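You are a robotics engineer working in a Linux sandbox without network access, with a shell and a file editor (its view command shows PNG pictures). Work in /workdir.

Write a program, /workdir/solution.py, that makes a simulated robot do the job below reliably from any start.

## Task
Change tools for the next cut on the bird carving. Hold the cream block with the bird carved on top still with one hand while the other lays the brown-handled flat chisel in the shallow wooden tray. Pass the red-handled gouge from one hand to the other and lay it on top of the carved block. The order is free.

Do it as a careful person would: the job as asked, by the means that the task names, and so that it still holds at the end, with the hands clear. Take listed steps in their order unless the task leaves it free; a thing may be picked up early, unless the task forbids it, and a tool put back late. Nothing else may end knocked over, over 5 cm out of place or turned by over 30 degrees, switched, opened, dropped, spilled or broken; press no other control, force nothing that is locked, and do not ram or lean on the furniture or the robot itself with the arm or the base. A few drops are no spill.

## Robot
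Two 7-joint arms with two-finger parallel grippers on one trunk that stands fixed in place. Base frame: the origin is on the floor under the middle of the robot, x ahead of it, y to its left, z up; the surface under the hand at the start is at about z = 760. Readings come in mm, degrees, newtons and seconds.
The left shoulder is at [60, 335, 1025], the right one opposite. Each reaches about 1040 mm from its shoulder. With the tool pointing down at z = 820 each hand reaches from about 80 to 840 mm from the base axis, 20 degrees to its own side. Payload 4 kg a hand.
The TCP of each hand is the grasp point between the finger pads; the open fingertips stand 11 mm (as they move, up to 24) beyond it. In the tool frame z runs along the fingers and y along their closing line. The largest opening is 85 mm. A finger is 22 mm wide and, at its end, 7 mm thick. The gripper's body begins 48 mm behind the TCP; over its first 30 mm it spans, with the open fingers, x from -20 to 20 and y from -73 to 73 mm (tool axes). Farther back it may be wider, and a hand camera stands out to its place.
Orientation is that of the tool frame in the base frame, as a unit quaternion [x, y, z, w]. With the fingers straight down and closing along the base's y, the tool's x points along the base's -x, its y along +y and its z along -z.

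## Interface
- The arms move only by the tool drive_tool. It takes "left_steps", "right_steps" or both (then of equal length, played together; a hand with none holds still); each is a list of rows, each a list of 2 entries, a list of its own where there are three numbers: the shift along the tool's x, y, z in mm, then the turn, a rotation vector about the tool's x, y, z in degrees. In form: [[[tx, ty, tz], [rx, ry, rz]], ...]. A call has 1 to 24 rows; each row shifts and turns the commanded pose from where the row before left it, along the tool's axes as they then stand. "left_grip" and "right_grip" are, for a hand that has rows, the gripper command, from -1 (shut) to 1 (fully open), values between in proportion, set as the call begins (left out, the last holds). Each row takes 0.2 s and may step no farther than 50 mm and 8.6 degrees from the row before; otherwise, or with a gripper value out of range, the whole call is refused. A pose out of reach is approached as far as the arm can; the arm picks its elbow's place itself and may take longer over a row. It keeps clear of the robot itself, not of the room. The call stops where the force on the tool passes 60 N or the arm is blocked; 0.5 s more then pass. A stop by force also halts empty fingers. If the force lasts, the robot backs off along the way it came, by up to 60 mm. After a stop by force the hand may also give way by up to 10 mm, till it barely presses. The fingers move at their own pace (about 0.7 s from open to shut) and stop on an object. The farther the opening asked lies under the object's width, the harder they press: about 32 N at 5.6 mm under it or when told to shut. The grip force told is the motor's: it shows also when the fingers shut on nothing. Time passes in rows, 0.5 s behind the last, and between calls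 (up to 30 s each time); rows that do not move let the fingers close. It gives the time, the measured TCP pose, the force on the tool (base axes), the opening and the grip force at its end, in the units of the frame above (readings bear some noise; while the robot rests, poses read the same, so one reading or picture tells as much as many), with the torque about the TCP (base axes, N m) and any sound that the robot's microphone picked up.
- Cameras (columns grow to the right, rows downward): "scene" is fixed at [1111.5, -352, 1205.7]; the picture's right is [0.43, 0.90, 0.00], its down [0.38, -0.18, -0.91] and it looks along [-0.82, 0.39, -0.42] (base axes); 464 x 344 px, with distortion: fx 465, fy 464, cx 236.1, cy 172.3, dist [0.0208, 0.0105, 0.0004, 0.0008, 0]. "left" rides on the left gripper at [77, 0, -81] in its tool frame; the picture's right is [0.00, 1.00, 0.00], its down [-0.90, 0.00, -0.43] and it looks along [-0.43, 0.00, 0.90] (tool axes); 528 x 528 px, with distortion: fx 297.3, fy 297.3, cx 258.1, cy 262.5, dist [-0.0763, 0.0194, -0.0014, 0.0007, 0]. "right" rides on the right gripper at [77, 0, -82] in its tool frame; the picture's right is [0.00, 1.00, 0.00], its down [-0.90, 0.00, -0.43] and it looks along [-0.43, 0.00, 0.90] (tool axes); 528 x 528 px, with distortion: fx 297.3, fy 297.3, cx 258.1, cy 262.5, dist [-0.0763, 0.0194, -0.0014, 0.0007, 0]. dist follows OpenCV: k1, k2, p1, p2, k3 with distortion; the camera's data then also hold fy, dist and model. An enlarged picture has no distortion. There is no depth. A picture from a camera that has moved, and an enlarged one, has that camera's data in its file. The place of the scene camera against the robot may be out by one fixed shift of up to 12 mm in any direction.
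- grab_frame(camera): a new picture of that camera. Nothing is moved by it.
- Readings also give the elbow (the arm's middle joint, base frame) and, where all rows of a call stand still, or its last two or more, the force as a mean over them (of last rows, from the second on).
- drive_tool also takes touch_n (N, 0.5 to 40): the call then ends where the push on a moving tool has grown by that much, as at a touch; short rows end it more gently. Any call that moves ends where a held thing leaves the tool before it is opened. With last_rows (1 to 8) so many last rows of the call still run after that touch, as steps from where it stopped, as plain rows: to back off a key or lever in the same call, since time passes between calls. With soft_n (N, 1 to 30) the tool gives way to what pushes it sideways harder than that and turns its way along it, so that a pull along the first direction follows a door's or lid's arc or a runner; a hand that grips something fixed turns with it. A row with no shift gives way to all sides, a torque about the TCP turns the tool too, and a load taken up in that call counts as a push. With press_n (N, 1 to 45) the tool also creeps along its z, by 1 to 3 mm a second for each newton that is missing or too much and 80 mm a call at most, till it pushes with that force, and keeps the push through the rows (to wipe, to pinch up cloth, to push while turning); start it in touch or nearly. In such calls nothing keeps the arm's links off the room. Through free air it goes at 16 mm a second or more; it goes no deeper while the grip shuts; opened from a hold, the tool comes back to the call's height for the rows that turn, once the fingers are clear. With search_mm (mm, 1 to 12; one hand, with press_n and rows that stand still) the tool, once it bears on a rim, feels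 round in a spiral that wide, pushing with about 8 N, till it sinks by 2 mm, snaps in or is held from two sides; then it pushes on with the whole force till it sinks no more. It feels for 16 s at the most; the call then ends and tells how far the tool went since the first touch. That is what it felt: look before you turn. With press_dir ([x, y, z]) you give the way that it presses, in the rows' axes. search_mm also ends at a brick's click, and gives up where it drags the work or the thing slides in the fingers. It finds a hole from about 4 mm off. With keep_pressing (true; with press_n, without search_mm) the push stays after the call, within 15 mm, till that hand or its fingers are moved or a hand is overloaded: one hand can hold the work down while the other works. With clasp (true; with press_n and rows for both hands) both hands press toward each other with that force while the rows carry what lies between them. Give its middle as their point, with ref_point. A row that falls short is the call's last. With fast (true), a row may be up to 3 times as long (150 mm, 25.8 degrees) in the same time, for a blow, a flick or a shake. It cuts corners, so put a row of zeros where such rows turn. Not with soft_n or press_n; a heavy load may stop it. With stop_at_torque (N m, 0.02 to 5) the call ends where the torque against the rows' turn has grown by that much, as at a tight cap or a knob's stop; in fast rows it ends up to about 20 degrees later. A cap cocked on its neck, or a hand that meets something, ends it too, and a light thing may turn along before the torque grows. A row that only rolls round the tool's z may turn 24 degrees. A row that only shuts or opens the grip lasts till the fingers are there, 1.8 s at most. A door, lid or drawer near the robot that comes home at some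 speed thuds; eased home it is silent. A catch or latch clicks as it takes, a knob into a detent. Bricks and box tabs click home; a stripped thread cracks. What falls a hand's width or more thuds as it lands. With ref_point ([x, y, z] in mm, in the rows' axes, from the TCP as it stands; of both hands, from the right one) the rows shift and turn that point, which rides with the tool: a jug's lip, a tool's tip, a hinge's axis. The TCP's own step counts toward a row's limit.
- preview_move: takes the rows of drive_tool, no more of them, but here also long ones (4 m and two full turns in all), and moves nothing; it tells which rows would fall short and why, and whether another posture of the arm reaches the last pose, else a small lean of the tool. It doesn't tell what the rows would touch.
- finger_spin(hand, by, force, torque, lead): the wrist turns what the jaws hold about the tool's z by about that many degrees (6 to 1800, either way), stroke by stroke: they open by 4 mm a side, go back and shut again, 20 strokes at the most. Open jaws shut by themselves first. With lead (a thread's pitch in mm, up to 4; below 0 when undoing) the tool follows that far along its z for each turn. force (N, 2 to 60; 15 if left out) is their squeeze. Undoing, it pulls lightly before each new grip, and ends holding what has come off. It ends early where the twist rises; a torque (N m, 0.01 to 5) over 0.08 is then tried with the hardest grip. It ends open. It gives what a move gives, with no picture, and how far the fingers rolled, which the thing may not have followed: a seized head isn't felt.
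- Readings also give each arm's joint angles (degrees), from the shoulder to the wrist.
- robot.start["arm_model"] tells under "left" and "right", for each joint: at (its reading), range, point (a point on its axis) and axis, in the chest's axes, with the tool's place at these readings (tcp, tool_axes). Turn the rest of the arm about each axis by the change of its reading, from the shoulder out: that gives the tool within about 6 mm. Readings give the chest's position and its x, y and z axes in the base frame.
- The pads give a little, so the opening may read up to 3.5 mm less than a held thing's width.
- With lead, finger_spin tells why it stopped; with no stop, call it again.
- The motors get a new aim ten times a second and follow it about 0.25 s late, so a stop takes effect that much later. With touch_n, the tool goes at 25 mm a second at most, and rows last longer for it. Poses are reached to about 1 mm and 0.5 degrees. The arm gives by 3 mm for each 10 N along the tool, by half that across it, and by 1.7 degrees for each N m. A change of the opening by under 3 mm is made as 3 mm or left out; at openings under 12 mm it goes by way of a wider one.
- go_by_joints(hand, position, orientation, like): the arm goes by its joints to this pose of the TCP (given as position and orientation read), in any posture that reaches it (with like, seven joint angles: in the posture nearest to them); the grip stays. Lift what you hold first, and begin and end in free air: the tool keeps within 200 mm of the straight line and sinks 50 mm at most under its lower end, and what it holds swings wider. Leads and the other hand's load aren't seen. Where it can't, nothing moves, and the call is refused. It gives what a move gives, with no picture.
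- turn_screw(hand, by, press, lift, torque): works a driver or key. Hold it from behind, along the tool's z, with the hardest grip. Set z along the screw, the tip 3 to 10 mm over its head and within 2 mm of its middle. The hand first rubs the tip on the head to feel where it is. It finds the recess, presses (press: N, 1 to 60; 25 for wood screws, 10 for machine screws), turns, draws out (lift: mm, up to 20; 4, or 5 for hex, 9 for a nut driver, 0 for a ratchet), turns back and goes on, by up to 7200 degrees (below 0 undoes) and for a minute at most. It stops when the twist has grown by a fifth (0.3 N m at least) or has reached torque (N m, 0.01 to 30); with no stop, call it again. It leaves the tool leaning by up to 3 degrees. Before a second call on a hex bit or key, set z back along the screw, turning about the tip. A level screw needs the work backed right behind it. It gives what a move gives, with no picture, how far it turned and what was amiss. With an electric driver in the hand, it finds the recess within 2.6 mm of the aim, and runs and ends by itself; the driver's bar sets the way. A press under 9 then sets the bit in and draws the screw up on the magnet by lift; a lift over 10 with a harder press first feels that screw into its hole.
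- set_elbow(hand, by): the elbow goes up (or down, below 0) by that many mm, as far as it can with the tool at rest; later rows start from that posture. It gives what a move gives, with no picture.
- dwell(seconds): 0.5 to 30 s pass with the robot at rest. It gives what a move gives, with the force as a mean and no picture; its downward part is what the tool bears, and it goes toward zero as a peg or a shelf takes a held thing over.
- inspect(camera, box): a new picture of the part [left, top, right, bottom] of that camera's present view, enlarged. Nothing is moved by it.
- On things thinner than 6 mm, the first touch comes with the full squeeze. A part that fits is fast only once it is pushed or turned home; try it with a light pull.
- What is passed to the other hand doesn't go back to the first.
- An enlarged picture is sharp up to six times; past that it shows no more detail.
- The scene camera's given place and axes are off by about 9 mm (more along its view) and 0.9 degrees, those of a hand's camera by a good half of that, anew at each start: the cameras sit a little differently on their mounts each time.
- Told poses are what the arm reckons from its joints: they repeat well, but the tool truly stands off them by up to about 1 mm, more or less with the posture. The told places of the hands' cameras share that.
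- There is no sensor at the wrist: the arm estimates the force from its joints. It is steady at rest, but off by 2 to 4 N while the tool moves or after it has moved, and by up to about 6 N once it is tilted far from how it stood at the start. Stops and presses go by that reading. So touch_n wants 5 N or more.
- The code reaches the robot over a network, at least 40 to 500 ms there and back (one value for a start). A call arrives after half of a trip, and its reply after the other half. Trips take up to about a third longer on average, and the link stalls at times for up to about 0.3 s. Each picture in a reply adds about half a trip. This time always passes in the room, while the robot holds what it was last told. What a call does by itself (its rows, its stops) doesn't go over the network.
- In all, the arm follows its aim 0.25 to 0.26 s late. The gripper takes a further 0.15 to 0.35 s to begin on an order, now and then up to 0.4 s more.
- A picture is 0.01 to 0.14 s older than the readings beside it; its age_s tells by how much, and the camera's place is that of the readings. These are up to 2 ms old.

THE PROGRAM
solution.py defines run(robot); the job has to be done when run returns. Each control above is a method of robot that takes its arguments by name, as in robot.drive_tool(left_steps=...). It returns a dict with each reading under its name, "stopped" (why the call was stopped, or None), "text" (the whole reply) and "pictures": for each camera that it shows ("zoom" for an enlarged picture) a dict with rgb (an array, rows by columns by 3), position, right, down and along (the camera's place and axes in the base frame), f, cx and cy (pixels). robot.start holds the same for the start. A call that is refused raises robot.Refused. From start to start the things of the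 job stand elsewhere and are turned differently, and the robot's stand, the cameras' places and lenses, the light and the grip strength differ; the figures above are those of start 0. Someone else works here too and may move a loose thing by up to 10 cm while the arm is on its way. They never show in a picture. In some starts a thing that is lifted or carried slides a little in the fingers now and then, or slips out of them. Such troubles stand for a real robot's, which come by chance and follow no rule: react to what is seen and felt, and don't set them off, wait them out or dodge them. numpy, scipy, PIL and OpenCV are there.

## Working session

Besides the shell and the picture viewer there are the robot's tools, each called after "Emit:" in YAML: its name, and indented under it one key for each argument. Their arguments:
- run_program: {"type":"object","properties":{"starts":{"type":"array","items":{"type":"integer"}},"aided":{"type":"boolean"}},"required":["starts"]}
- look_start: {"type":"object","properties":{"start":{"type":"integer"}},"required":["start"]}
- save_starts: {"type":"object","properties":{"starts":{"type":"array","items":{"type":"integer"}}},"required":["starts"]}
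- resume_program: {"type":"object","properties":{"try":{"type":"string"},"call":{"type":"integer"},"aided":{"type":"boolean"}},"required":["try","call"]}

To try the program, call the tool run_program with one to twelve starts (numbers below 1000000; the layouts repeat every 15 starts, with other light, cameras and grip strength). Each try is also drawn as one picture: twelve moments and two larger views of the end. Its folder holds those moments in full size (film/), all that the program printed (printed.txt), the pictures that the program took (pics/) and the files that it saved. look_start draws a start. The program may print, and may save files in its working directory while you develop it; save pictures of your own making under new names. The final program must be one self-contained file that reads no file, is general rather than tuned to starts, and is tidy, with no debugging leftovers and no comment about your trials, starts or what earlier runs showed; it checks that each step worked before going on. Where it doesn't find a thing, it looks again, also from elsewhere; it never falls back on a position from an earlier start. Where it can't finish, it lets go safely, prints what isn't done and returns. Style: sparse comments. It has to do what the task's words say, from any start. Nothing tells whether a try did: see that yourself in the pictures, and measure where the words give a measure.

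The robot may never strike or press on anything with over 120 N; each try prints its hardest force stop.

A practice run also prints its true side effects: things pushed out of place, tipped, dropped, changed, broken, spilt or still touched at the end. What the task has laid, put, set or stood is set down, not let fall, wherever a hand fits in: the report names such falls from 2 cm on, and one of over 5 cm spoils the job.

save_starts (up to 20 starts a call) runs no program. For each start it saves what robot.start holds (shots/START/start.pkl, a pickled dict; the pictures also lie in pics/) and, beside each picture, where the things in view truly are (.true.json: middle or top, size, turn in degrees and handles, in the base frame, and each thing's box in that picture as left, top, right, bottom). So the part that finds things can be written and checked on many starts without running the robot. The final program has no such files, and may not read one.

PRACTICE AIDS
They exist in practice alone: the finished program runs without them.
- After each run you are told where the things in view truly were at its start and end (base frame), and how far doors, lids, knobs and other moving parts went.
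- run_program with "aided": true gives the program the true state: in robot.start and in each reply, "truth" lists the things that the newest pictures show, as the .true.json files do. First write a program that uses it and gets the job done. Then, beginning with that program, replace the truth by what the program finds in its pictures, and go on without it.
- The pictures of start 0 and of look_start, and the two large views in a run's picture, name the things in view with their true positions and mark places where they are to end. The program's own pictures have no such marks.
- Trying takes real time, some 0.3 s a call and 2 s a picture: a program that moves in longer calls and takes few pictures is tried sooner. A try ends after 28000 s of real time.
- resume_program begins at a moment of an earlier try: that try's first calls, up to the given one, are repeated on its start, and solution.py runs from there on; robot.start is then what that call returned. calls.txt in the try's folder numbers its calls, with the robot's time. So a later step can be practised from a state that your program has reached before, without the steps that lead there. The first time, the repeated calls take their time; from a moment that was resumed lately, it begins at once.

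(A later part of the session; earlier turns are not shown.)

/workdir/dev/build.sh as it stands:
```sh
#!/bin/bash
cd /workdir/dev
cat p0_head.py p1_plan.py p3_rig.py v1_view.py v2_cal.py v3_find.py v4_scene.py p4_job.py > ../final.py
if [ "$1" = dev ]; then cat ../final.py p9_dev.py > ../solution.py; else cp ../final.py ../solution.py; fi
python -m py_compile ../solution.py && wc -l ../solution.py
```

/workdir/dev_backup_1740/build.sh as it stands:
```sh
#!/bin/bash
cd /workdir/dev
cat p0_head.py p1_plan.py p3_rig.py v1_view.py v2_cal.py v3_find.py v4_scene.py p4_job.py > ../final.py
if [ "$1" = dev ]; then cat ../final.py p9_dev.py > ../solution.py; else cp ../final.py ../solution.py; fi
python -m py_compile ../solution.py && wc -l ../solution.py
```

```bash
cd /workdir; cat dev/v4_scene.py dev/p4_job.py
```

```text
# ---------------------------------------------------------------- the scene

TOURS = ([(380, 200, 320, 180, 0), (590, 200, 290, 180, 0), (560, 240, 290, 270, 0), (700, 190, 250, 355, -20),
          (640, 370, 260, 270, -10)],
         [(380, 170, 240, 180, -20), (500, 170, 230, 250, -15), (650, 170, 230, 300, -20), (700, 330, 230, 340, -20),
          (500, 400, 240, 260, -20)])
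BENCH_MIDDLE, BENCH_REACH = np.array([570.0, 0.0, TABLE]), (370, 560)
SURE, FAIR, LIKELY = 0.65, 0.5, 0.27


class Scene:
    """Where the things are, as far as the hands' cameras have shown."""

    def __init__(self, rig):
        self.rig, self.place = rig, {}
        self.mounts = self.levels = None
        self.fresh = False

    def has(self, *names):
        return all(name in self.place for name in names)

    def look(self, hand):
        view = View(self.rig, hand, self.rig.robot.grab_frame(camera=hand)["pictures"][hand])
        if self.mounts:
            view.adjust(self.mounts[hand], self.levels[hand])
        return view

    def tour(self, lookouts):
        """Pictures from both hands along a round that begins and ends at rest."""
        rig, views = self.rig, []
        for pose in [raised(lookout, TABLE) for lookout in lookouts] + [REST]:
            stopped = rig.play({hand: rig.rows(hand, mirrored(pose, hand), 45) for hand in HANDS})
            if stopped:
                raise Trouble(f"the look round was stopped: {stopped}")
            views += [self.look(hand) for hand in HANDS]
        if not self.mounts:
            self.levels = {hand: np.median([view.level for view in views if view.hand == hand], 0) for hand in HANDS}
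            self.mounts = calibrate(views, self.levels)
        return views

    def survey(self, *needed):
        """Finds all things afresh, with a second round of pictures if a needed one does not show clearly."""
        if self.fresh and self.has(*needed):
            return
        earlier, views = self.place, []
        for lookouts in TOURS:
            self.rig.park_both()
            views += self.tour(lookouts)
            self.place, self.fresh, quality = {}, True, {}
            for name in ("block", "tray", "wide gouge", "chisel", "gouge"):
                place, quality[name] = self.search(name, views, earlier.get(name))
                if quality[name] > FAIR:
                    self.place[name] = place if name in BOXES else self.settled(place)
            if all(quality[name] > SURE for name in needed):
                return
        if not self.has(*needed):
            raise Trouble("not found: " + ", ".join(name for name in needed if name not in self.place))

    def search(self, name, views, last_seen):
        tool = name not in BOXES
        sighting = best_sighting(name, [] if last_seen is None else [last_seen], views, tool)
        if sighting.quality > SURE:
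            return sighting
        areas = [] if name == "wide gouge" else [(at_height(BENCH_MIDDLE, ON_BENCH if tool else BOXES[name][2]), BENCH_REACH, 8)]
        areas += [(at_height(self.place[support], z), (170, 170), 3)
                  for support, z in (("tray", IN_TRAY + 4), ("block", ON_BLOCK)) if tool and support in self.place]
        found = best_sighting(name, [guess for area in areas for guess in candidates(name, views, *area)], views, tool)
        return max(sighting, found, key=lambda option: option.quality)

    def settled(self, tool):
        """A tool that is about level and at the height of what is under it lies flat on that."""
        height = ON_BENCH
        for name, z in (("tray", IN_TRAY), ("block", ON_BLOCK)):
            if name in self.place and (2 * np.abs(seen_from(self.place[name], tool[:3])[:2]) < BOXES[name][:2]).all():
                height = z
        return np.r_[tool[:2], height, tool[3], 0] if abs(height - tool[2]) < 5 and abs(tool[4]) < 5 else tool

    def check(self, name, view, tolerance):
        """Finds a thing again from close by; it must not have moved by more than the tolerance."""
        before = self.place[name]
        sighting = best_sighting(name, [before], [view])
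        if sighting.quality < SURE:
            elsewhere = best_sighting(name, candidates(name, [view], before, (200, 200), 3), [view])
            sighting = elsewhere if elsewhere.quality > sighting.quality + 0.1 else sighting
        if sighting.quality < LIKELY:
            raise Trouble(f"the {name} is not seen where it was")
        after, period = sighting.place, SYMMETRY.get(name, 360)
        after[3] = before[3] + (after[3] - before[3] + period / 2) % period - period / 2
        self.place[name] = after
        if np.linalg.norm((after - before)[:4]) > tolerance:
            raise Trouble(f"the {name} has been moved")

    def in_hand(self, name, hand, grip, views):
        """The grip as the views show it, in which the tool is then masked.

        The tool may have slid along, sunk, or tipped toward its heavy end.
        """
        pose = self.rig.pose(hand)
        tipping = np.sign(round(grip[0] - BALANCE, -1)) * np.cos(np.radians(grip[1]))
        slides = box(np.arange(-12, 13, 1.5), tipping * np.arange(0, 13, 2), np.arange(0, 9, 2))
        grips = grip + np.insert(slides, 1, 0, axis=1)
        places = np.array([place_for(pose, option) for option in grips])
        clear, sight = evidence(name, places, views, 1.5)
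        shares = TOOL_SHARES * ((sight > 0).mean(0) > 0.9)
        best = np.argmax(clear @ shares - np.abs(slides) @ [1e-2, 5e-3, 5e-3] / len(views))
        blade = BLADE_WIDTH[name] / 2 + 4
        for view, part in itertools.product(views, (box((-80, 39), (-13, 13), (-13, 13)), box((33, 80), (-blade, blade), (-7, 7)))):
            view.hide(points_on(places[best], part))
        return grips[best]

    def chisel_in_tray(self):
        chisel = self.place["chisel"]
        ends = seen_from(self.place["tray"], tool_ends(chisel))[:, :2]
        return (np.abs(ends) < np.array(TRAY_INSIDE) / 2 + 4).all() and chisel[2] < IN_TRAY + 5

    def gouge_on_block(self):
        gouge = self.place["gouge"]
        balance = seen_from(self.place["block"], gouge[:3] + BALANCE * tool_axis(gouge))[:2]
        return np.abs(balance).max() < BLOCK_SIDE / 2 - 15 and abs(gouge[2] - ON_BLOCK) < 8


# ---------------------------------------------------------------- the job

GOALS = {"chisel": "tray", "gouge": "block"}


class Job:
    def __init__(self, robot):
        self.rig = Rig(robot)
        self.scene = Scene(self.rig)
        self.taker = None
        self.set_down = set()
        self.trails = {}
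        self.openings = [OPENING, LEAST_OPENING + 2]

    def check(self, name, hand, tolerance=25.0):
        self.scene.check(name, self.scene.look(hand), tolerance)
        return self.scene.place[name]

    def hold_block(self, hand, route):
        """Holds the block down with shut fingers, which cannot catch on the carving; gives the force read before."""
        rig, attitude = self.rig, route.poses[-1, 3:]
        rig.open(hand, 60)
        rig.swing(hand, route.joints[0])
        rig.move(hand, raised(hold_pose(self.check("block", hand), *attitude), 30))
        pose = hold_pose(self.check("block", hand, 14), *attitude)
        rig.open(hand, 0)
        rig.move(hand, raised(pose, 18))
        free = rig.bearing(hand)
        if not rig.feel(hand, raised(pose, -14)) or abs(rig.pose(hand)[2] - pose[2]) > 9:
            raise Trouble("the block's top is not where it was seen")
        rig.press_down(hand, HOLD_FORCE)
        self.keep_holding(hand, free)
        return free

    def keep_holding(self, hand, free):
        if self.rig.bearing(hand) - free < HOLD_FORCE / 2:
            self.rig.press_down(hand, HOLD_FORCE)
        if self.rig.bearing(hand) - free < HOLD_FORCE / 3:
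            raise Trouble("the hand does not bear on the block")

    def make_room(self, name, hands):
        """Draws a tool away from what it lies against, with the fingertips on its handle."""
        rig, place = self.rig, self.scene.place
        right, left = side_room(place, name, BALANCE)
        away = np.r_[direction(place[name][3] + (90 if left > right else -90)), 0, 0]
        for hand in sorted(hands, key=lambda hand: -SIDE[hand] * place[name][1]):
            touches = [pose_for(place[name], [BALANCE, flip, 0, FINGER_TIP + HANDLE_RADIUS]) + 2 * away for flip in (0, 180)]
            options = [(np.zeros(4), [at_height(touch, TRAVEL), touch]) for touch in touches for _ in SWIVELS]
            routes = clear_of(rate_routes(rig.arms[hand], options, SWIVELS * 2, (2,), place["block"], slice(0, 0)), rig.arms[OTHER[hand]])
            if routes:
                touch = routes[0].poses[1]
                rig.open(hand, 0)
                rig.swing(hand, routes[0].joints[0])
                rig.move(hand, raised(touch, 20))
                if rig.feel(hand, raised(touch, -8)):
                    rig.press_down(hand, 6, rig.rows(hand, rig.pose(hand) + 30 * away, 3))
                break
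        raise Trouble(f"the fingers had no room beside the {name}")

    def pick_up(self, name, hand, route):
        rig = self.rig
        rig.open(hand, OPENING)
        rig.swing(hand, route.joints[0])
        rig.move(hand, raised(pose_for(self.check(name, hand), route.grip), 65))
        grasp = pose_for(self.check(name, hand, 12), route.grip)
        opening = np.clip(opening_for(self.scene.place, name, route.grip[0]), LEAST_OPENING, self.openings[0])
        if opening < OPENING:
            rig.open(hand, opening)
        rig.move(hand, raised(grasp, 28))
        if rig.feel(hand, grasp, step=5):
            if rig.pose(hand)[2] - grasp[2] > 7:
                self.openings.reverse()
                raise Trouble(f"the fingers landed on something before they were round the {name}")
            rig.move(hand, raised(rig.pose(hand), 3.5))
        self.set_down.discard(name)
        rig.open(hand, 0)
        if not rig.holds_tool(hand):
            rig.open(hand, opening)
            raise Trouble(f"the fingers missed the {name}")
        self.trails[hand] = [at_height(grasp, rig.pose(hand)[2])]
        self.carry(name, hand, [at_height(grasp, route.poses[2, 2]), *route.poses[3:5]])

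    def carry(self, name, hand, poses):
        """Moves a held tool leg by leg, and keeps the trail for the way back."""
        poses, trail = np.array(poses, float).reshape(-1, 5), self.trails[hand]
        poses[:, 3] += trail[-1][3] + wrap(poses[0, 3] - trail[-1][3]) - poses[0, 3]
        for pose in poses:
            self.rig.move(hand, [trail[-1], pose], step=25)
            if not self.rig.holds_tool(hand):
                raise Trouble(f"the {name} slipped out")
            trail.append(pose)

    def lay(self, name, hand, pose):
        """Lowers the tool until it is borne, and lets go."""
        rig = self.rig
        self.carry(name, hand, raised(pose, 22))
        touched = rig.feel(hand, raised(pose, -10), step=2.5, force=5)
        if not rig.holds_tool(hand):
            raise Trouble(f"the {name} slipped out")
        if not touched or rig.pose(hand)[2] - pose[2] > 14:
            raise Trouble(f"the {name} did not meet its support at the height that was seen")
        self.let_go(hand)
        self.set_down.add(name)

    def let_go(self, hand):
        self.rig.open(hand, 36)
        self.rig.ease_off(hand)
        self.rig.rise(hand)

    def lay_chisel(self):
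        rig, scene = self.rig, self.scene
        grips = single_grips(scene.place, "chisel")
        plan = plan_chisel(rig.arms, scene.place, grips) if grips else self.make_room("chisel", HANDS)
        if not plan:
            raise Trouble("no way to reach block, chisel and tray together")
        holder, hold, route, late = plan
        hand = OTHER[holder]
        if late:
            self.pick_up("chisel", hand, route)
        free = self.hold_block(holder, hold)
        if not late:
            self.pick_up("chisel", hand, route)
        view = scene.look(hand)
        grip = scene.in_hand("chisel", hand, route.grip, [view])
        scene.check("tray", view, 30)
        goal = min(tray_goals(scene.place), key=lambda goal: abs(wrap(goal[3] + grip[1] - rig.pose(hand)[3])))
        self.keep_holding(holder, free)
        self.lay("chisel", hand, pose_for(goal, grip))
        scene.place["chisel"] = goal
        rig.ease_off(holder)

    def take_over(self, giver, give_grip, route):
        """Closes the other hand on the free end of the gouge's handle; gives its grip."""
        rig, scene, taker = self.rig, self.scene, OTHER[giver]
        rig.open(taker, OPENING)
        rig.swing(taker, route.joints[0])
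        for _ in range(3):
            give_grip = scene.in_hand("gouge", giver, give_grip, [scene.look(giver), scene.look(taker)])
            if not rig.holds_tool(giver):
                raise Trouble("the gouge slipped out")
            spacing = abs(NECK_GRIP - BUTT_GRIP) * np.sign(route.grip[0] - give_grip[0])
            grip = np.r_[np.clip(give_grip[0] + spacing, BUTT_GRIP - 6, NECK_GRIP + 6), route.grip[1:]]
            grasp = pose_for(place_for(rig.pose(giver), give_grip), grip)
            rig.move(taker, backed_off(grasp, 40))
            if not rig.feel(taker, grasp, step=5):
                rig.open(taker, 0)
                if rig.holds_tool(taker):
                    self.trails[taker] = [raised(grasp, ON_BENCH - CARRY), grasp]
                    return grip
                rig.open(taker, OPENING)
            rig.move(taker, backed_off(grasp, 115))
        raise Trouble("the second hand did not get hold of the gouge")

    def pass_gouge(self):
        """Picks up the gouge and passes it; gives the taker's grip with the gouge over the block."""
        rig, place = self.rig, self.scene.place
        grips = pass_grips(place)
        plan = plan_pass(rig.arms, place, grips) if grips else self.make_room("gouge", HANDS)
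        if not plan:
            raise Trouble("no way to pass the gouge")
        giver, give, take = plan
        taker = OTHER[giver]
        self.pick_up("gouge", giver, give)
        self.carry("gouge", giver, give.poses[5])
        try:
            grip = self.take_over(giver, give.grip, take)
        except Trouble:
            rig.park(taker)
            raise
        rig.open(giver, OPENING)
        self.taker = taker
        rig.move(giver, backed_off(rig.pose(giver), 115))
        rig.park(giver)
        self.carry("gouge", taker, take.poses[2:4])
        return grip

    def fetch_gouge(self):
        """Once passed, the gouge stays with the taker: that hand alone picks it up again."""
        arms, place = self.rig.arms, self.scene.place
        grips = single_grips(place, "gouge") or self.make_room("gouge", [self.taker])
        routes = carry_routes(arms[self.taker], place["block"], place["gouge"], grips, block_goals(place["block"]), ON_BLOCK + 35)
        routes = clear_of(routes, arms[OTHER[self.taker]])
        if not routes:
            raise Trouble(f"the {self.taker} hand does not reach the gouge")
        self.pick_up("gouge", self.taker, routes[0])
        return routes[0].grip

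    def lay_gouge(self):
        scene = self.scene
        grip = self.fetch_gouge() if self.taker else self.pass_gouge()
        view = scene.look(self.taker)
        grip = scene.in_hand("gouge", self.taker, grip, [view])
        scene.check("block", view, 40)
        goal = block_goal(scene.place["block"], self.rig.pose(self.taker)[3] - grip[1])
        self.lay("gouge", self.taker, pose_for(goal, grip))
        scene.place["gouge"] = goal

    def put_back(self, hand):
        """Takes a held tool back along the way that it came and sets it down."""
        rig, trail = self.rig, self.trails.get(hand, [])
        if len(trail) > 1:
            with suppress(Trouble):
                rig.move(hand, trail[:0:-1], step=25)
        if rig.holds_tool(hand):
            rig.feel(hand, at_height(rig.pose(hand), TABLE + 10), force=5)
        self.let_go(hand)

    def recover(self):
        """Leaves both hands empty and clear of things."""
        rig = self.rig
        for hand in HANDS:
            if rig.holds_tool(hand):
                with suppress(Trouble):
                    self.put_back(hand)
        for hand in HANDS:
            with suppress(Trouble):
                if rig.pose(hand)[2] < TRAVEL - 30:
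                    rig.ease_off(hand)
                rig.open(hand, OPENING)
        with suppress(Trouble):
            rig.park_both()

    def holds(self, name):
        scene = self.scene
        return name in self.set_down and scene.has(name, GOALS[name]) and (
            scene.chisel_in_tray() if name == "chisel" else scene.gouge_on_block())

    def achieve(self, name, step):
        """Tries a step, each time after a look round, until the look shows that it holds."""
        for tries_left in range(ATTEMPTS, -1, -1):
            try:
                self.scene.survey(name, "block", "tray")
                if self.holds(name) or not tries_left:
                    return
                self.scene.fresh = False
                step()
            except Trouble as trouble:
                print(f"With the {name}: {trouble}.")
                self.recover()


def run(robot):
    job = Job(robot)
    job.achieve("chisel", job.lay_chisel)
    job.achieve("gouge", job.lay_gouge)
    if not job.holds("chisel"):
        print("Not done: the chisel has not been laid in the tray.")
    if not job.holds("gouge"):
        print("Not done: the gouge has not been passed and laid on the block.")
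```

```bash
cd /workdir; cat dev/p9_dev.py; cat dev/p8_scn.py; cat dev/data.py; cat dev/t31.py; cat dev/t13.py; cat dev/t14.py
```

```text
# ---------------------------------------------------------------- development only
import pickle, time, traceback
np.set_printoptions(precision=1, suppress=True, linewidth=200)
NAMES = {'block': 'carved bird block', 'tray': 'tool tray', 'chisel': 'flat chisel', 'gouge': 'narrow gouge', 'wide gouge': 'wide gouge'}
SHOTS, TRUTH, LOG, TAG = [], {}, [], ['']


def log(*a):
    LOG.append(' '.join(map(str, a)))


def err(name, place):
    if name not in TRUTH or place is None:
        return place
    t = TRUTH[name]
    e = np.r_[seen_from(t, place[:3]), wrap(place[3] - t[3]), place[4]]
    if name in BOXES:
        m = 90 if name == 'block' else 180
        e[3] = (e[3] + m / 2) % m - m / 2
        e[2] = 0
    return f'{place} err {e}'


class Spy:
    def __init__(self, robot):
        self.robot, self.start, self.Refused = robot, robot.start, robot.Refused

    def __getattr__(self, control):
        def call(**arguments):
            reply = getattr(self.robot, control)(**arguments)
            if control == 'grab_frame':
                hand = arguments['camera']
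                pic = dict(reply['pictures'][hand])
                pic['rgb'] = cv2.imencode('.png', pic['rgb'])[1]
                truth = reply.get('truth') or []
                for k, n in NAMES.items():
                    for t in truth:
                        if t['name'] == n and 'centre' in t and 'yaw' in t:
                            TRUTH[k] = np.array(t['centre'] + [t['yaw'], 0], float)
                SHOTS.append(dict(hand=hand, pic=pic, truth=truth, tag=TAG[0], now={k: v for k, v in self.rig.now.items() if k.startswith(('left', 'right', 'time'))}))
            elif reply.get('stopped'):
                log('   stop', reply['stopped'].replace('the force on the tool changed by as much as was asked', 'touch').split(';')[0][8:], 't', reply['time'])
            if control != 'grab_frame' and 'heard' in reply['text'].lower():
                log('   sound', [l for l in reply['text'].splitlines() if 'heard' in l.lower()], 't', reply.get('time'))
            return reply
        return call


def traced(owner, name, report, tag=None):
    plain = getattr(owner, name) if isinstance(owner, type) else owner[name]

    def wrapper(*a, **k):
        t = time.process_time()
        if tag:
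            TAG[0] = tag(*a)
        try:
            out = plain(*a, **k)
        except Trouble as trouble:
            log(name, 'TROUBLE', trouble)
            raise
        text = report(out, *a)
        if text:
            log(name, text, '(%.1fs)' % (time.process_time() - t))
        return out
    if isinstance(owner, type):
        setattr(owner, name, wrapper)
    else:
        owner[name] = wrapper


LAST = []
traced(globals(), 'best_sighting', lambda out, *a: LAST.append(out))
traced(globals(), 'calibrate', lambda out, *a: out)
traced(globals(), 'plan_chisel', lambda out, *a: out and f'holder {out[0]} hold {out[1].poses[-1]} {out[1].score:.2f} grip {out[2].grip} {out[2].score:.2f} late {out[3]} lift {out[2].poses[2, 2]:.0f}')
traced(globals(), 'plan_pass', lambda out, *a: out and f'giver {out[0]} grip {out[1].grip} {out[1].score:.2f} at {out[1].poses[5]} take {out[2].grip} {out[2].score:.2f}')
traced(Scene, 'search', lambda out, s, name, *a: f'{name} q {out.quality:.2f} {err(name, out.place)}')
traced(Scene, 'tour', lambda out, s, *a: f"t {s.rig.now['time']} shots {len(SHOTS)}", lambda *a: 'tour')
traced(Scene, 'check', lambda out, s, name, *a: f'{name} q {max(q.quality for q in LAST[-2:] if q.place is not None and np.allclose(q.place[:2], s.place[name][:2])):.2f} {err(name, s.place[name])} shot {len(SHOTS) - 1}', lambda s, name, *a: 'check ' + name)
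traced(Scene, 'in_hand', lambda out, s, name, hand, grip, views: f'{name} {grip} -> {out} {err(name, place_for(s.rig.pose(hand), out))} shot {len(SHOTS) - 1}', lambda s, name, *a: 'hand ' + name)
traced(Rig, 'feel', lambda out, r, hand, pose, *a: f'{hand} touched {out} at {r.pose(hand)} aim {pose} width {r.width(hand)}')
traced(Job, 'keep_holding', lambda out, j, hand, free: f'{j.rig.bearing(hand) - free:.1f} N')
traced(Job, 'recover', lambda out, j: f"t {j.rig.now['time']}")
traced(Job, 'make_room', lambda out, *a: 'x')
traced(Job, 'put_back', lambda out, j, hand: hand)
plain_run, plain_rig = run, Rig.__init__


def rig_init(self, robot):
    robot.rig = self
    plain_rig(self, robot)


Rig.__init__ = rig_init


def run(robot):
    spy = Spy(robot)
    try:
        plain_run(spy)
    except Exception:
        print(traceback.format_exc())
    log('end t', spy.rig.now['time'], 'cpu %.0f' % time.process_time())
    open('log.txt', 'w').write('\n'.join(LOG) + '\n')
    pickle.dump(dict(start={k: v for k, v in robot.start.items() if k != 'pictures'}, shots=SHOTS), open('shots.pkl', 'wb'))


BLOCKS = {0: (655, -143), 1: (659, -128), 2: (816, -87), 3: (597, 204), 4: (713, -145), 5: (620, 154), 6: (549, -243), 7: (740, -157),
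          8: (736, -199), 9: (768, -53), 10: (641, -226), 11: (753, -178), 12: (654, -205), 13: (743, -242), 14: (592, -193)}
DONE = []
plain_lay, plain_plan = Job.lay, plan_chisel


def layout_of(place):
    return min(BLOCKS, key=lambda k: np.linalg.norm(place['block'][:2] - BLOCKS[k]))


def forced_lay(self, name, hand, pose):
    P, rig = self.scene.place, self.rig
    k, pose = layout_of(P), np.array(pose)
    tray, block = P['tray'], P['block']
    drop = None
    if not DONE and name == 'chisel':
        goal = tray_goals(P)[0]
        side = np.sign(seen_from(tray, goal[:3])[1]); across = side * direction(tray[3] + 90)
        outward = direction(tray[3]) * np.sign(direction(tray[3])[0])
        if k in (0, 11): drop = raised(pose, 40) + np.r_[85 * outward, 0, 0]
        if k in (1, 3): drop = raised(pose, 20) + np.r_[(86.5 - abs(seen_from(tray, goal[:3])[1])) * across, 0, 0]
        if k == 2: drop = raised(pose, 40) + np.r_[-45 * across, 25, 0]
        if k == 6: drop = raised(pose, 35) + np.r_[P['gouge'][:2] - goal[:2], 0, 0, 0]
        if k == 9: drop = raised(pose, 40) + np.r_[(70 - abs(seen_from(tray, goal[:3])[1])) * across, 30, 0]
    if not DONE and name == 'gouge':
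        toward = unit(np.r_[[450, 0] - block[:2], 0])
        if k in (10, 5):
            pose[3] -= (pose[3] - block[3] + 45) % 90 - 45
            across = direction(pose[3] + 90); across *= np.sign(across @ toward)
            drop = raised(pose, 5) + np.r_[57 * across, 0, 0]
        if k in (8, 12):
            along = direction(pose[3]); along *= np.sign(along @ toward)
            drop = raised(pose, 20) + np.r_[72 * along, 0, 0]
        if k == 14: drop = pose + np.r_[tray[:2] + 70 * unit(block[:2] - tray[:2]) - block[:2], 0, 0, 0]
    if drop is None:
        return plain_lay(self, name, hand, pose)
    DONE.append(1)
    rig.move(hand, [at_height(drop, rig.pose(hand)[2]), drop], 20)
    rig.open(hand, 34)
    rig.call('dwell', seconds=1.5)
    raise Trouble('forced drop')


def plan_chisel(arms, place, grips):
    out = plain_plan(arms, place, grips)
    if out and layout_of(place) == 7:
        return (*out[:3], True)
    return out


Job.lay = forced_lay
import pickle, sys, time, glob, os, json
os.chdir('/workdir')
src = ''.join(open('dev/' + f).read() for f in 'p0_head.py p1_plan.py p3_rig.py v1_view.py v2_cal.py v3_find.py v4_scene.py p4_job.py'.split())
exec(compile(src, 'parts', 'exec'))
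np.set_printoptions(precision=1, suppress=True, linewidth=200)
NAMES = {'block': 'carved bird block', 'tray': 'tool tray', 'chisel': 'flat chisel', 'gouge': 'narrow gouge', 'wide gouge': 'wide gouge'}
class Fake:
    def __init__(s, start): s.start = start
def places_of(things):
    T = {t['name']: t for t in things if 'centre' in t and 'yaw' in t}
    return {k: np.array(T[n]['centre'] + [T[n]['yaw'], 0], float) for k, n in NAMES.items() if n in T}
def truth_of(shot): return places_of(shot['truth'])
def layout(s):
    d = pickle.load(open(f'shots/{s}/start.pkl', 'rb')); P = {}
    for f in glob.glob(f'shots/{s}/pics/*.true.json'): P.update(places_of(json.load(open(f))['things']))
    for k in P: P[k] = at_height(P[k], BOXES[k][2]) if k in BOXES else np.r_[P[k][:2], P[k][2] - 0.5, P[k][3:]]
    return d, P
def load(folder, n=None):
    D = pickle.load(open(folder + '/shots.pkl', 'rb'))
    rig = Rig(Fake(D['start']))
    shots = D['shots']
    for x in shots: x['pic']['rgb'] = cv2.imdecode(x['pic']['rgb'], 1)
    M = pickle.load(open('my/mounts.pkl', 'rb'))
    n = rig.n = 10 if folder in OLD else 12
    rig.level = {h: np.median([raw_view(rig, x).level for x in shots[:n] if x['hand'] == h], 0) for h in HANDS}
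    if folder not in M:
        M[folder] = calibrate([raw_view(rig, x) for x in shots[:n]], rig.level)
        pickle.dump(M, open('my/mounts.pkl', 'wb'))
    rig.mounts = M[folder]
    return rig, shots
def raw_view(rig, x):
    rig.now = x['now']
    return View(rig, x['hand'], x['pic'])
def view_of(rig, x):
    v = raw_view(rig, x); v.adjust(rig.mounts[x['hand']], rig.level[x['hand']])
    return v
OLD = ['runs/004_start0'] + ['runs/005_start%d' % s for s in (1,2,3,4,5,6,7,8,9,10,12,13)]
RUNS = OLD
def error(name, place, t):
    e = np.r_[seen_from(t, place[:3]), wrap(place[3] - t[3]), place[4]]
    if name in BOXES:
        m = 90 if name == 'block' else 180
        e[3] = (e[3] + m / 2) % m - m / 2; e[2] = 0
    return e
def show(name, ims, cols):
    h = max(i.shape[0] for i in ims); w = max(i.shape[1] for i in ims); out = []
    for i in ims:
        o = np.zeros((h, w, 3), np.uint8); o[:i.shape[0], :i.shape[1]] = i if i.ndim == 3 else i[..., None]; out.append(o)
    while len(out) % cols: out.append(out[0] * 0)
    cv2.imwrite('my/' + name, np.vstack([np.hstack(out[i:i + cols]) for i in range(0, len(out), cols)])[..., ::-1])
def overlay(view, name, places, pad=60, size=500):
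    rgb = view.picture['rgb']; pts = []
    for p in places:
        pts.append(view.pixels((box_outline if name in BOXES else tool_outline)(name, p[None], view.eye)[0][0].reshape(-1, 3)))
    lo = np.clip(np.vstack(pts).min(0) - pad, 0, 500).astype(int); hi = np.clip(np.vstack(pts).max(0) + pad, lo + 20, 528).astype(int)
    k = size / (hi - lo).max()
    im = np.where(view.clear[..., None] > 0, rgb, rgb // 2 + np.uint8([0, 0, 60]))[lo[1]:hi[1], lo[0]:hi[0]]
    im = cv2.resize(im, None, fx=k, fy=k, interpolation=cv2.INTER_CUBIC)
    for P, c in zip(pts, ((0, 255, 0), (255, 0, 255), (0, 255, 255))):
        for u in P: cv2.circle(im, tuple(int(round(x)) for x in (u - lo + .5) * k - .5), 1, c, -1)
    return im
def parts(name, place, views):
    clear, sight = (r[0] for r in evidence(name, place[None], views, 1.0))
    out = 'edges %s sight %s clearness %.2f looks %.2f' % (clear.round(2).tolist(), sight.round(2).tolist(), clearness(name, place, views), looks(name, place, views))
    if name not in BOXES:
        def inside(along, across): return top_view(views, place[:3] + plane(along, across, 0.0) @ [tool_axis(place), direction(place[3] + 90), UP])
        (h, seen), (s, ss) = inside(*HANDLE_PATCH), inside(*STEEL_PATCH); rows = h[seen.all(1)]
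        if len(rows) > 2:
            r = lambda a: np.float64(a).round(2).tolist()
            out += ' like %.2f handle %s sd %s steel %s' % (likeness(name, rows.mean((0, 1))), r(rows.mean((0, 1))), r(rows.std(0).mean(0)), r(np.median(s[ss], 0)) if ss.any() else None)
    return out
exec(open('/workdir/dev/data.py').read())
def true_place(shots, name):
    for x in shots[::-1]:
        for t in x['truth']:
            if t['name'] == NAMES[name] and 'yaw' in t: return np.array(t['centre'] + [t['yaw'], 0], float), t
ims = []
for r, name, n0 in (('runs/013_start36', 'chisel', 17), ('runs/013_start36', 'gouge', 17), ('runs/013_start38', 'gouge', None), ('runs/013_start31', 'chisel', 29)):
    rig, shots = load(r)
    if n0 is None: n0 = [i for i, x in enumerate(shots) if x['tag'] == 'tour' and shots[i - 1]['tag'] != 'tour' and i][1]
    while shots[n0]['tag'] != 'tour': n0 += 1
    S = shots[n0:n0 + 12]; views = [view_of(rig, x) for x in S]
    p, t = true_place(S, name)
    opts = [np.r_[p[:4], pitch] for pitch in range(-45, 46, 3)]
    p = max(opts, key=lambda o: clearness(name, o, views))
    f = fit(name, p, views, True)
    print(r, n0, name, t['foot_top_z'], t['tilt'], p, f, parts(name, f, views))
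    best = sorted(views, key=lambda v: -v.weight(p[:3]) * v.sample(p[None, None, :3])[1].mean())[:3]
    for v in best:
        ims.append(overlay(v, name, [f], size=330, pad=30))
        print('    single', parts(name, f, [v])[-150:])
show('a.png', ims, 3)
# collect true and false tool candidates of the surveys
exec(open('/workdir/dev/data.py').read())
out = {}
for r in sys.argv[2:]:
    r = r if '/' in r else OLD[int(r)]
    rig, shots = load(r)
    views = [view_of(rig, x) for x in shots[:rig.n]]
    T = {}
    for x in shots[:rig.n]: T.update(truth_of(x))
    for name in ('chisel', 'gouge'):
        areas = [(at_height(BENCH_MIDDLE, ON_BENCH), BENCH_REACH, 14), (at_height(T['tray'], IN_TRAY + 4), (170, 170), 4), (at_height(T['block'], ON_BLOCK), (170, 170), 4)]
        out[r, name] = (T[name], [fit(name, g, views, True) for a in areas for g in candidates(name, views, *a)])
pickle.dump(out, open(sys.argv[1], 'wb'))
exec(open('/workdir/dev/data.py').read())
C = {}
for f in sorted(glob.glob('my/c[0-9].pkl')): C.update(pickle.load(open(f, 'rb')))
name = sys.argv[1]; rows = []; trues = []
for (r, n), (t, places) in C.items():
    if n != name: continue
    rig, shots = load(r); views = [view_of(rig, x) for x in shots[:rig.n]]
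    best = 0
    for k, p in enumerate(places):
        q = clearness(name, p, views) * looks(name, p, views)
        if np.linalg.norm(p[:2] - t[:2]) < 8 and abs(wrap(p[3] - t[3])) < 10:
            if q > best: best, row = q, (q, r, k, parts(name, p, views))
        elif q > 0.25:
            v = max(views, key=lambda v: v.weight(p[:3]) * v.sample(p[:3] + np.array([[[-60.], [0], [60]]]) * tool_axis(p))[1].all())
            rows.append((q, r, k, p, np.linalg.norm(p[:2] - t[:2]), parts(name, p, views), overlay(v, name, [p], 25, 300)))
    trues.append(row)
print("ranks", [x[2] for x in trues])
for x in sorted(trues)[:3]: print('TRUE %.2f' % x[0], *x[1:])
rows.sort(key=lambda x: -x[0])
for x in rows[:6]: print('%.2f' % x[0], *x[1:4], '%.0f' % x[4], x[5])
show('a.png', [x[-1] for x in rows[:12]], 4)
```

```bash
cd /workdir; dev/build.sh dev; grep -c forced solution.py
```

```text
1404 ../solution.py
0
```

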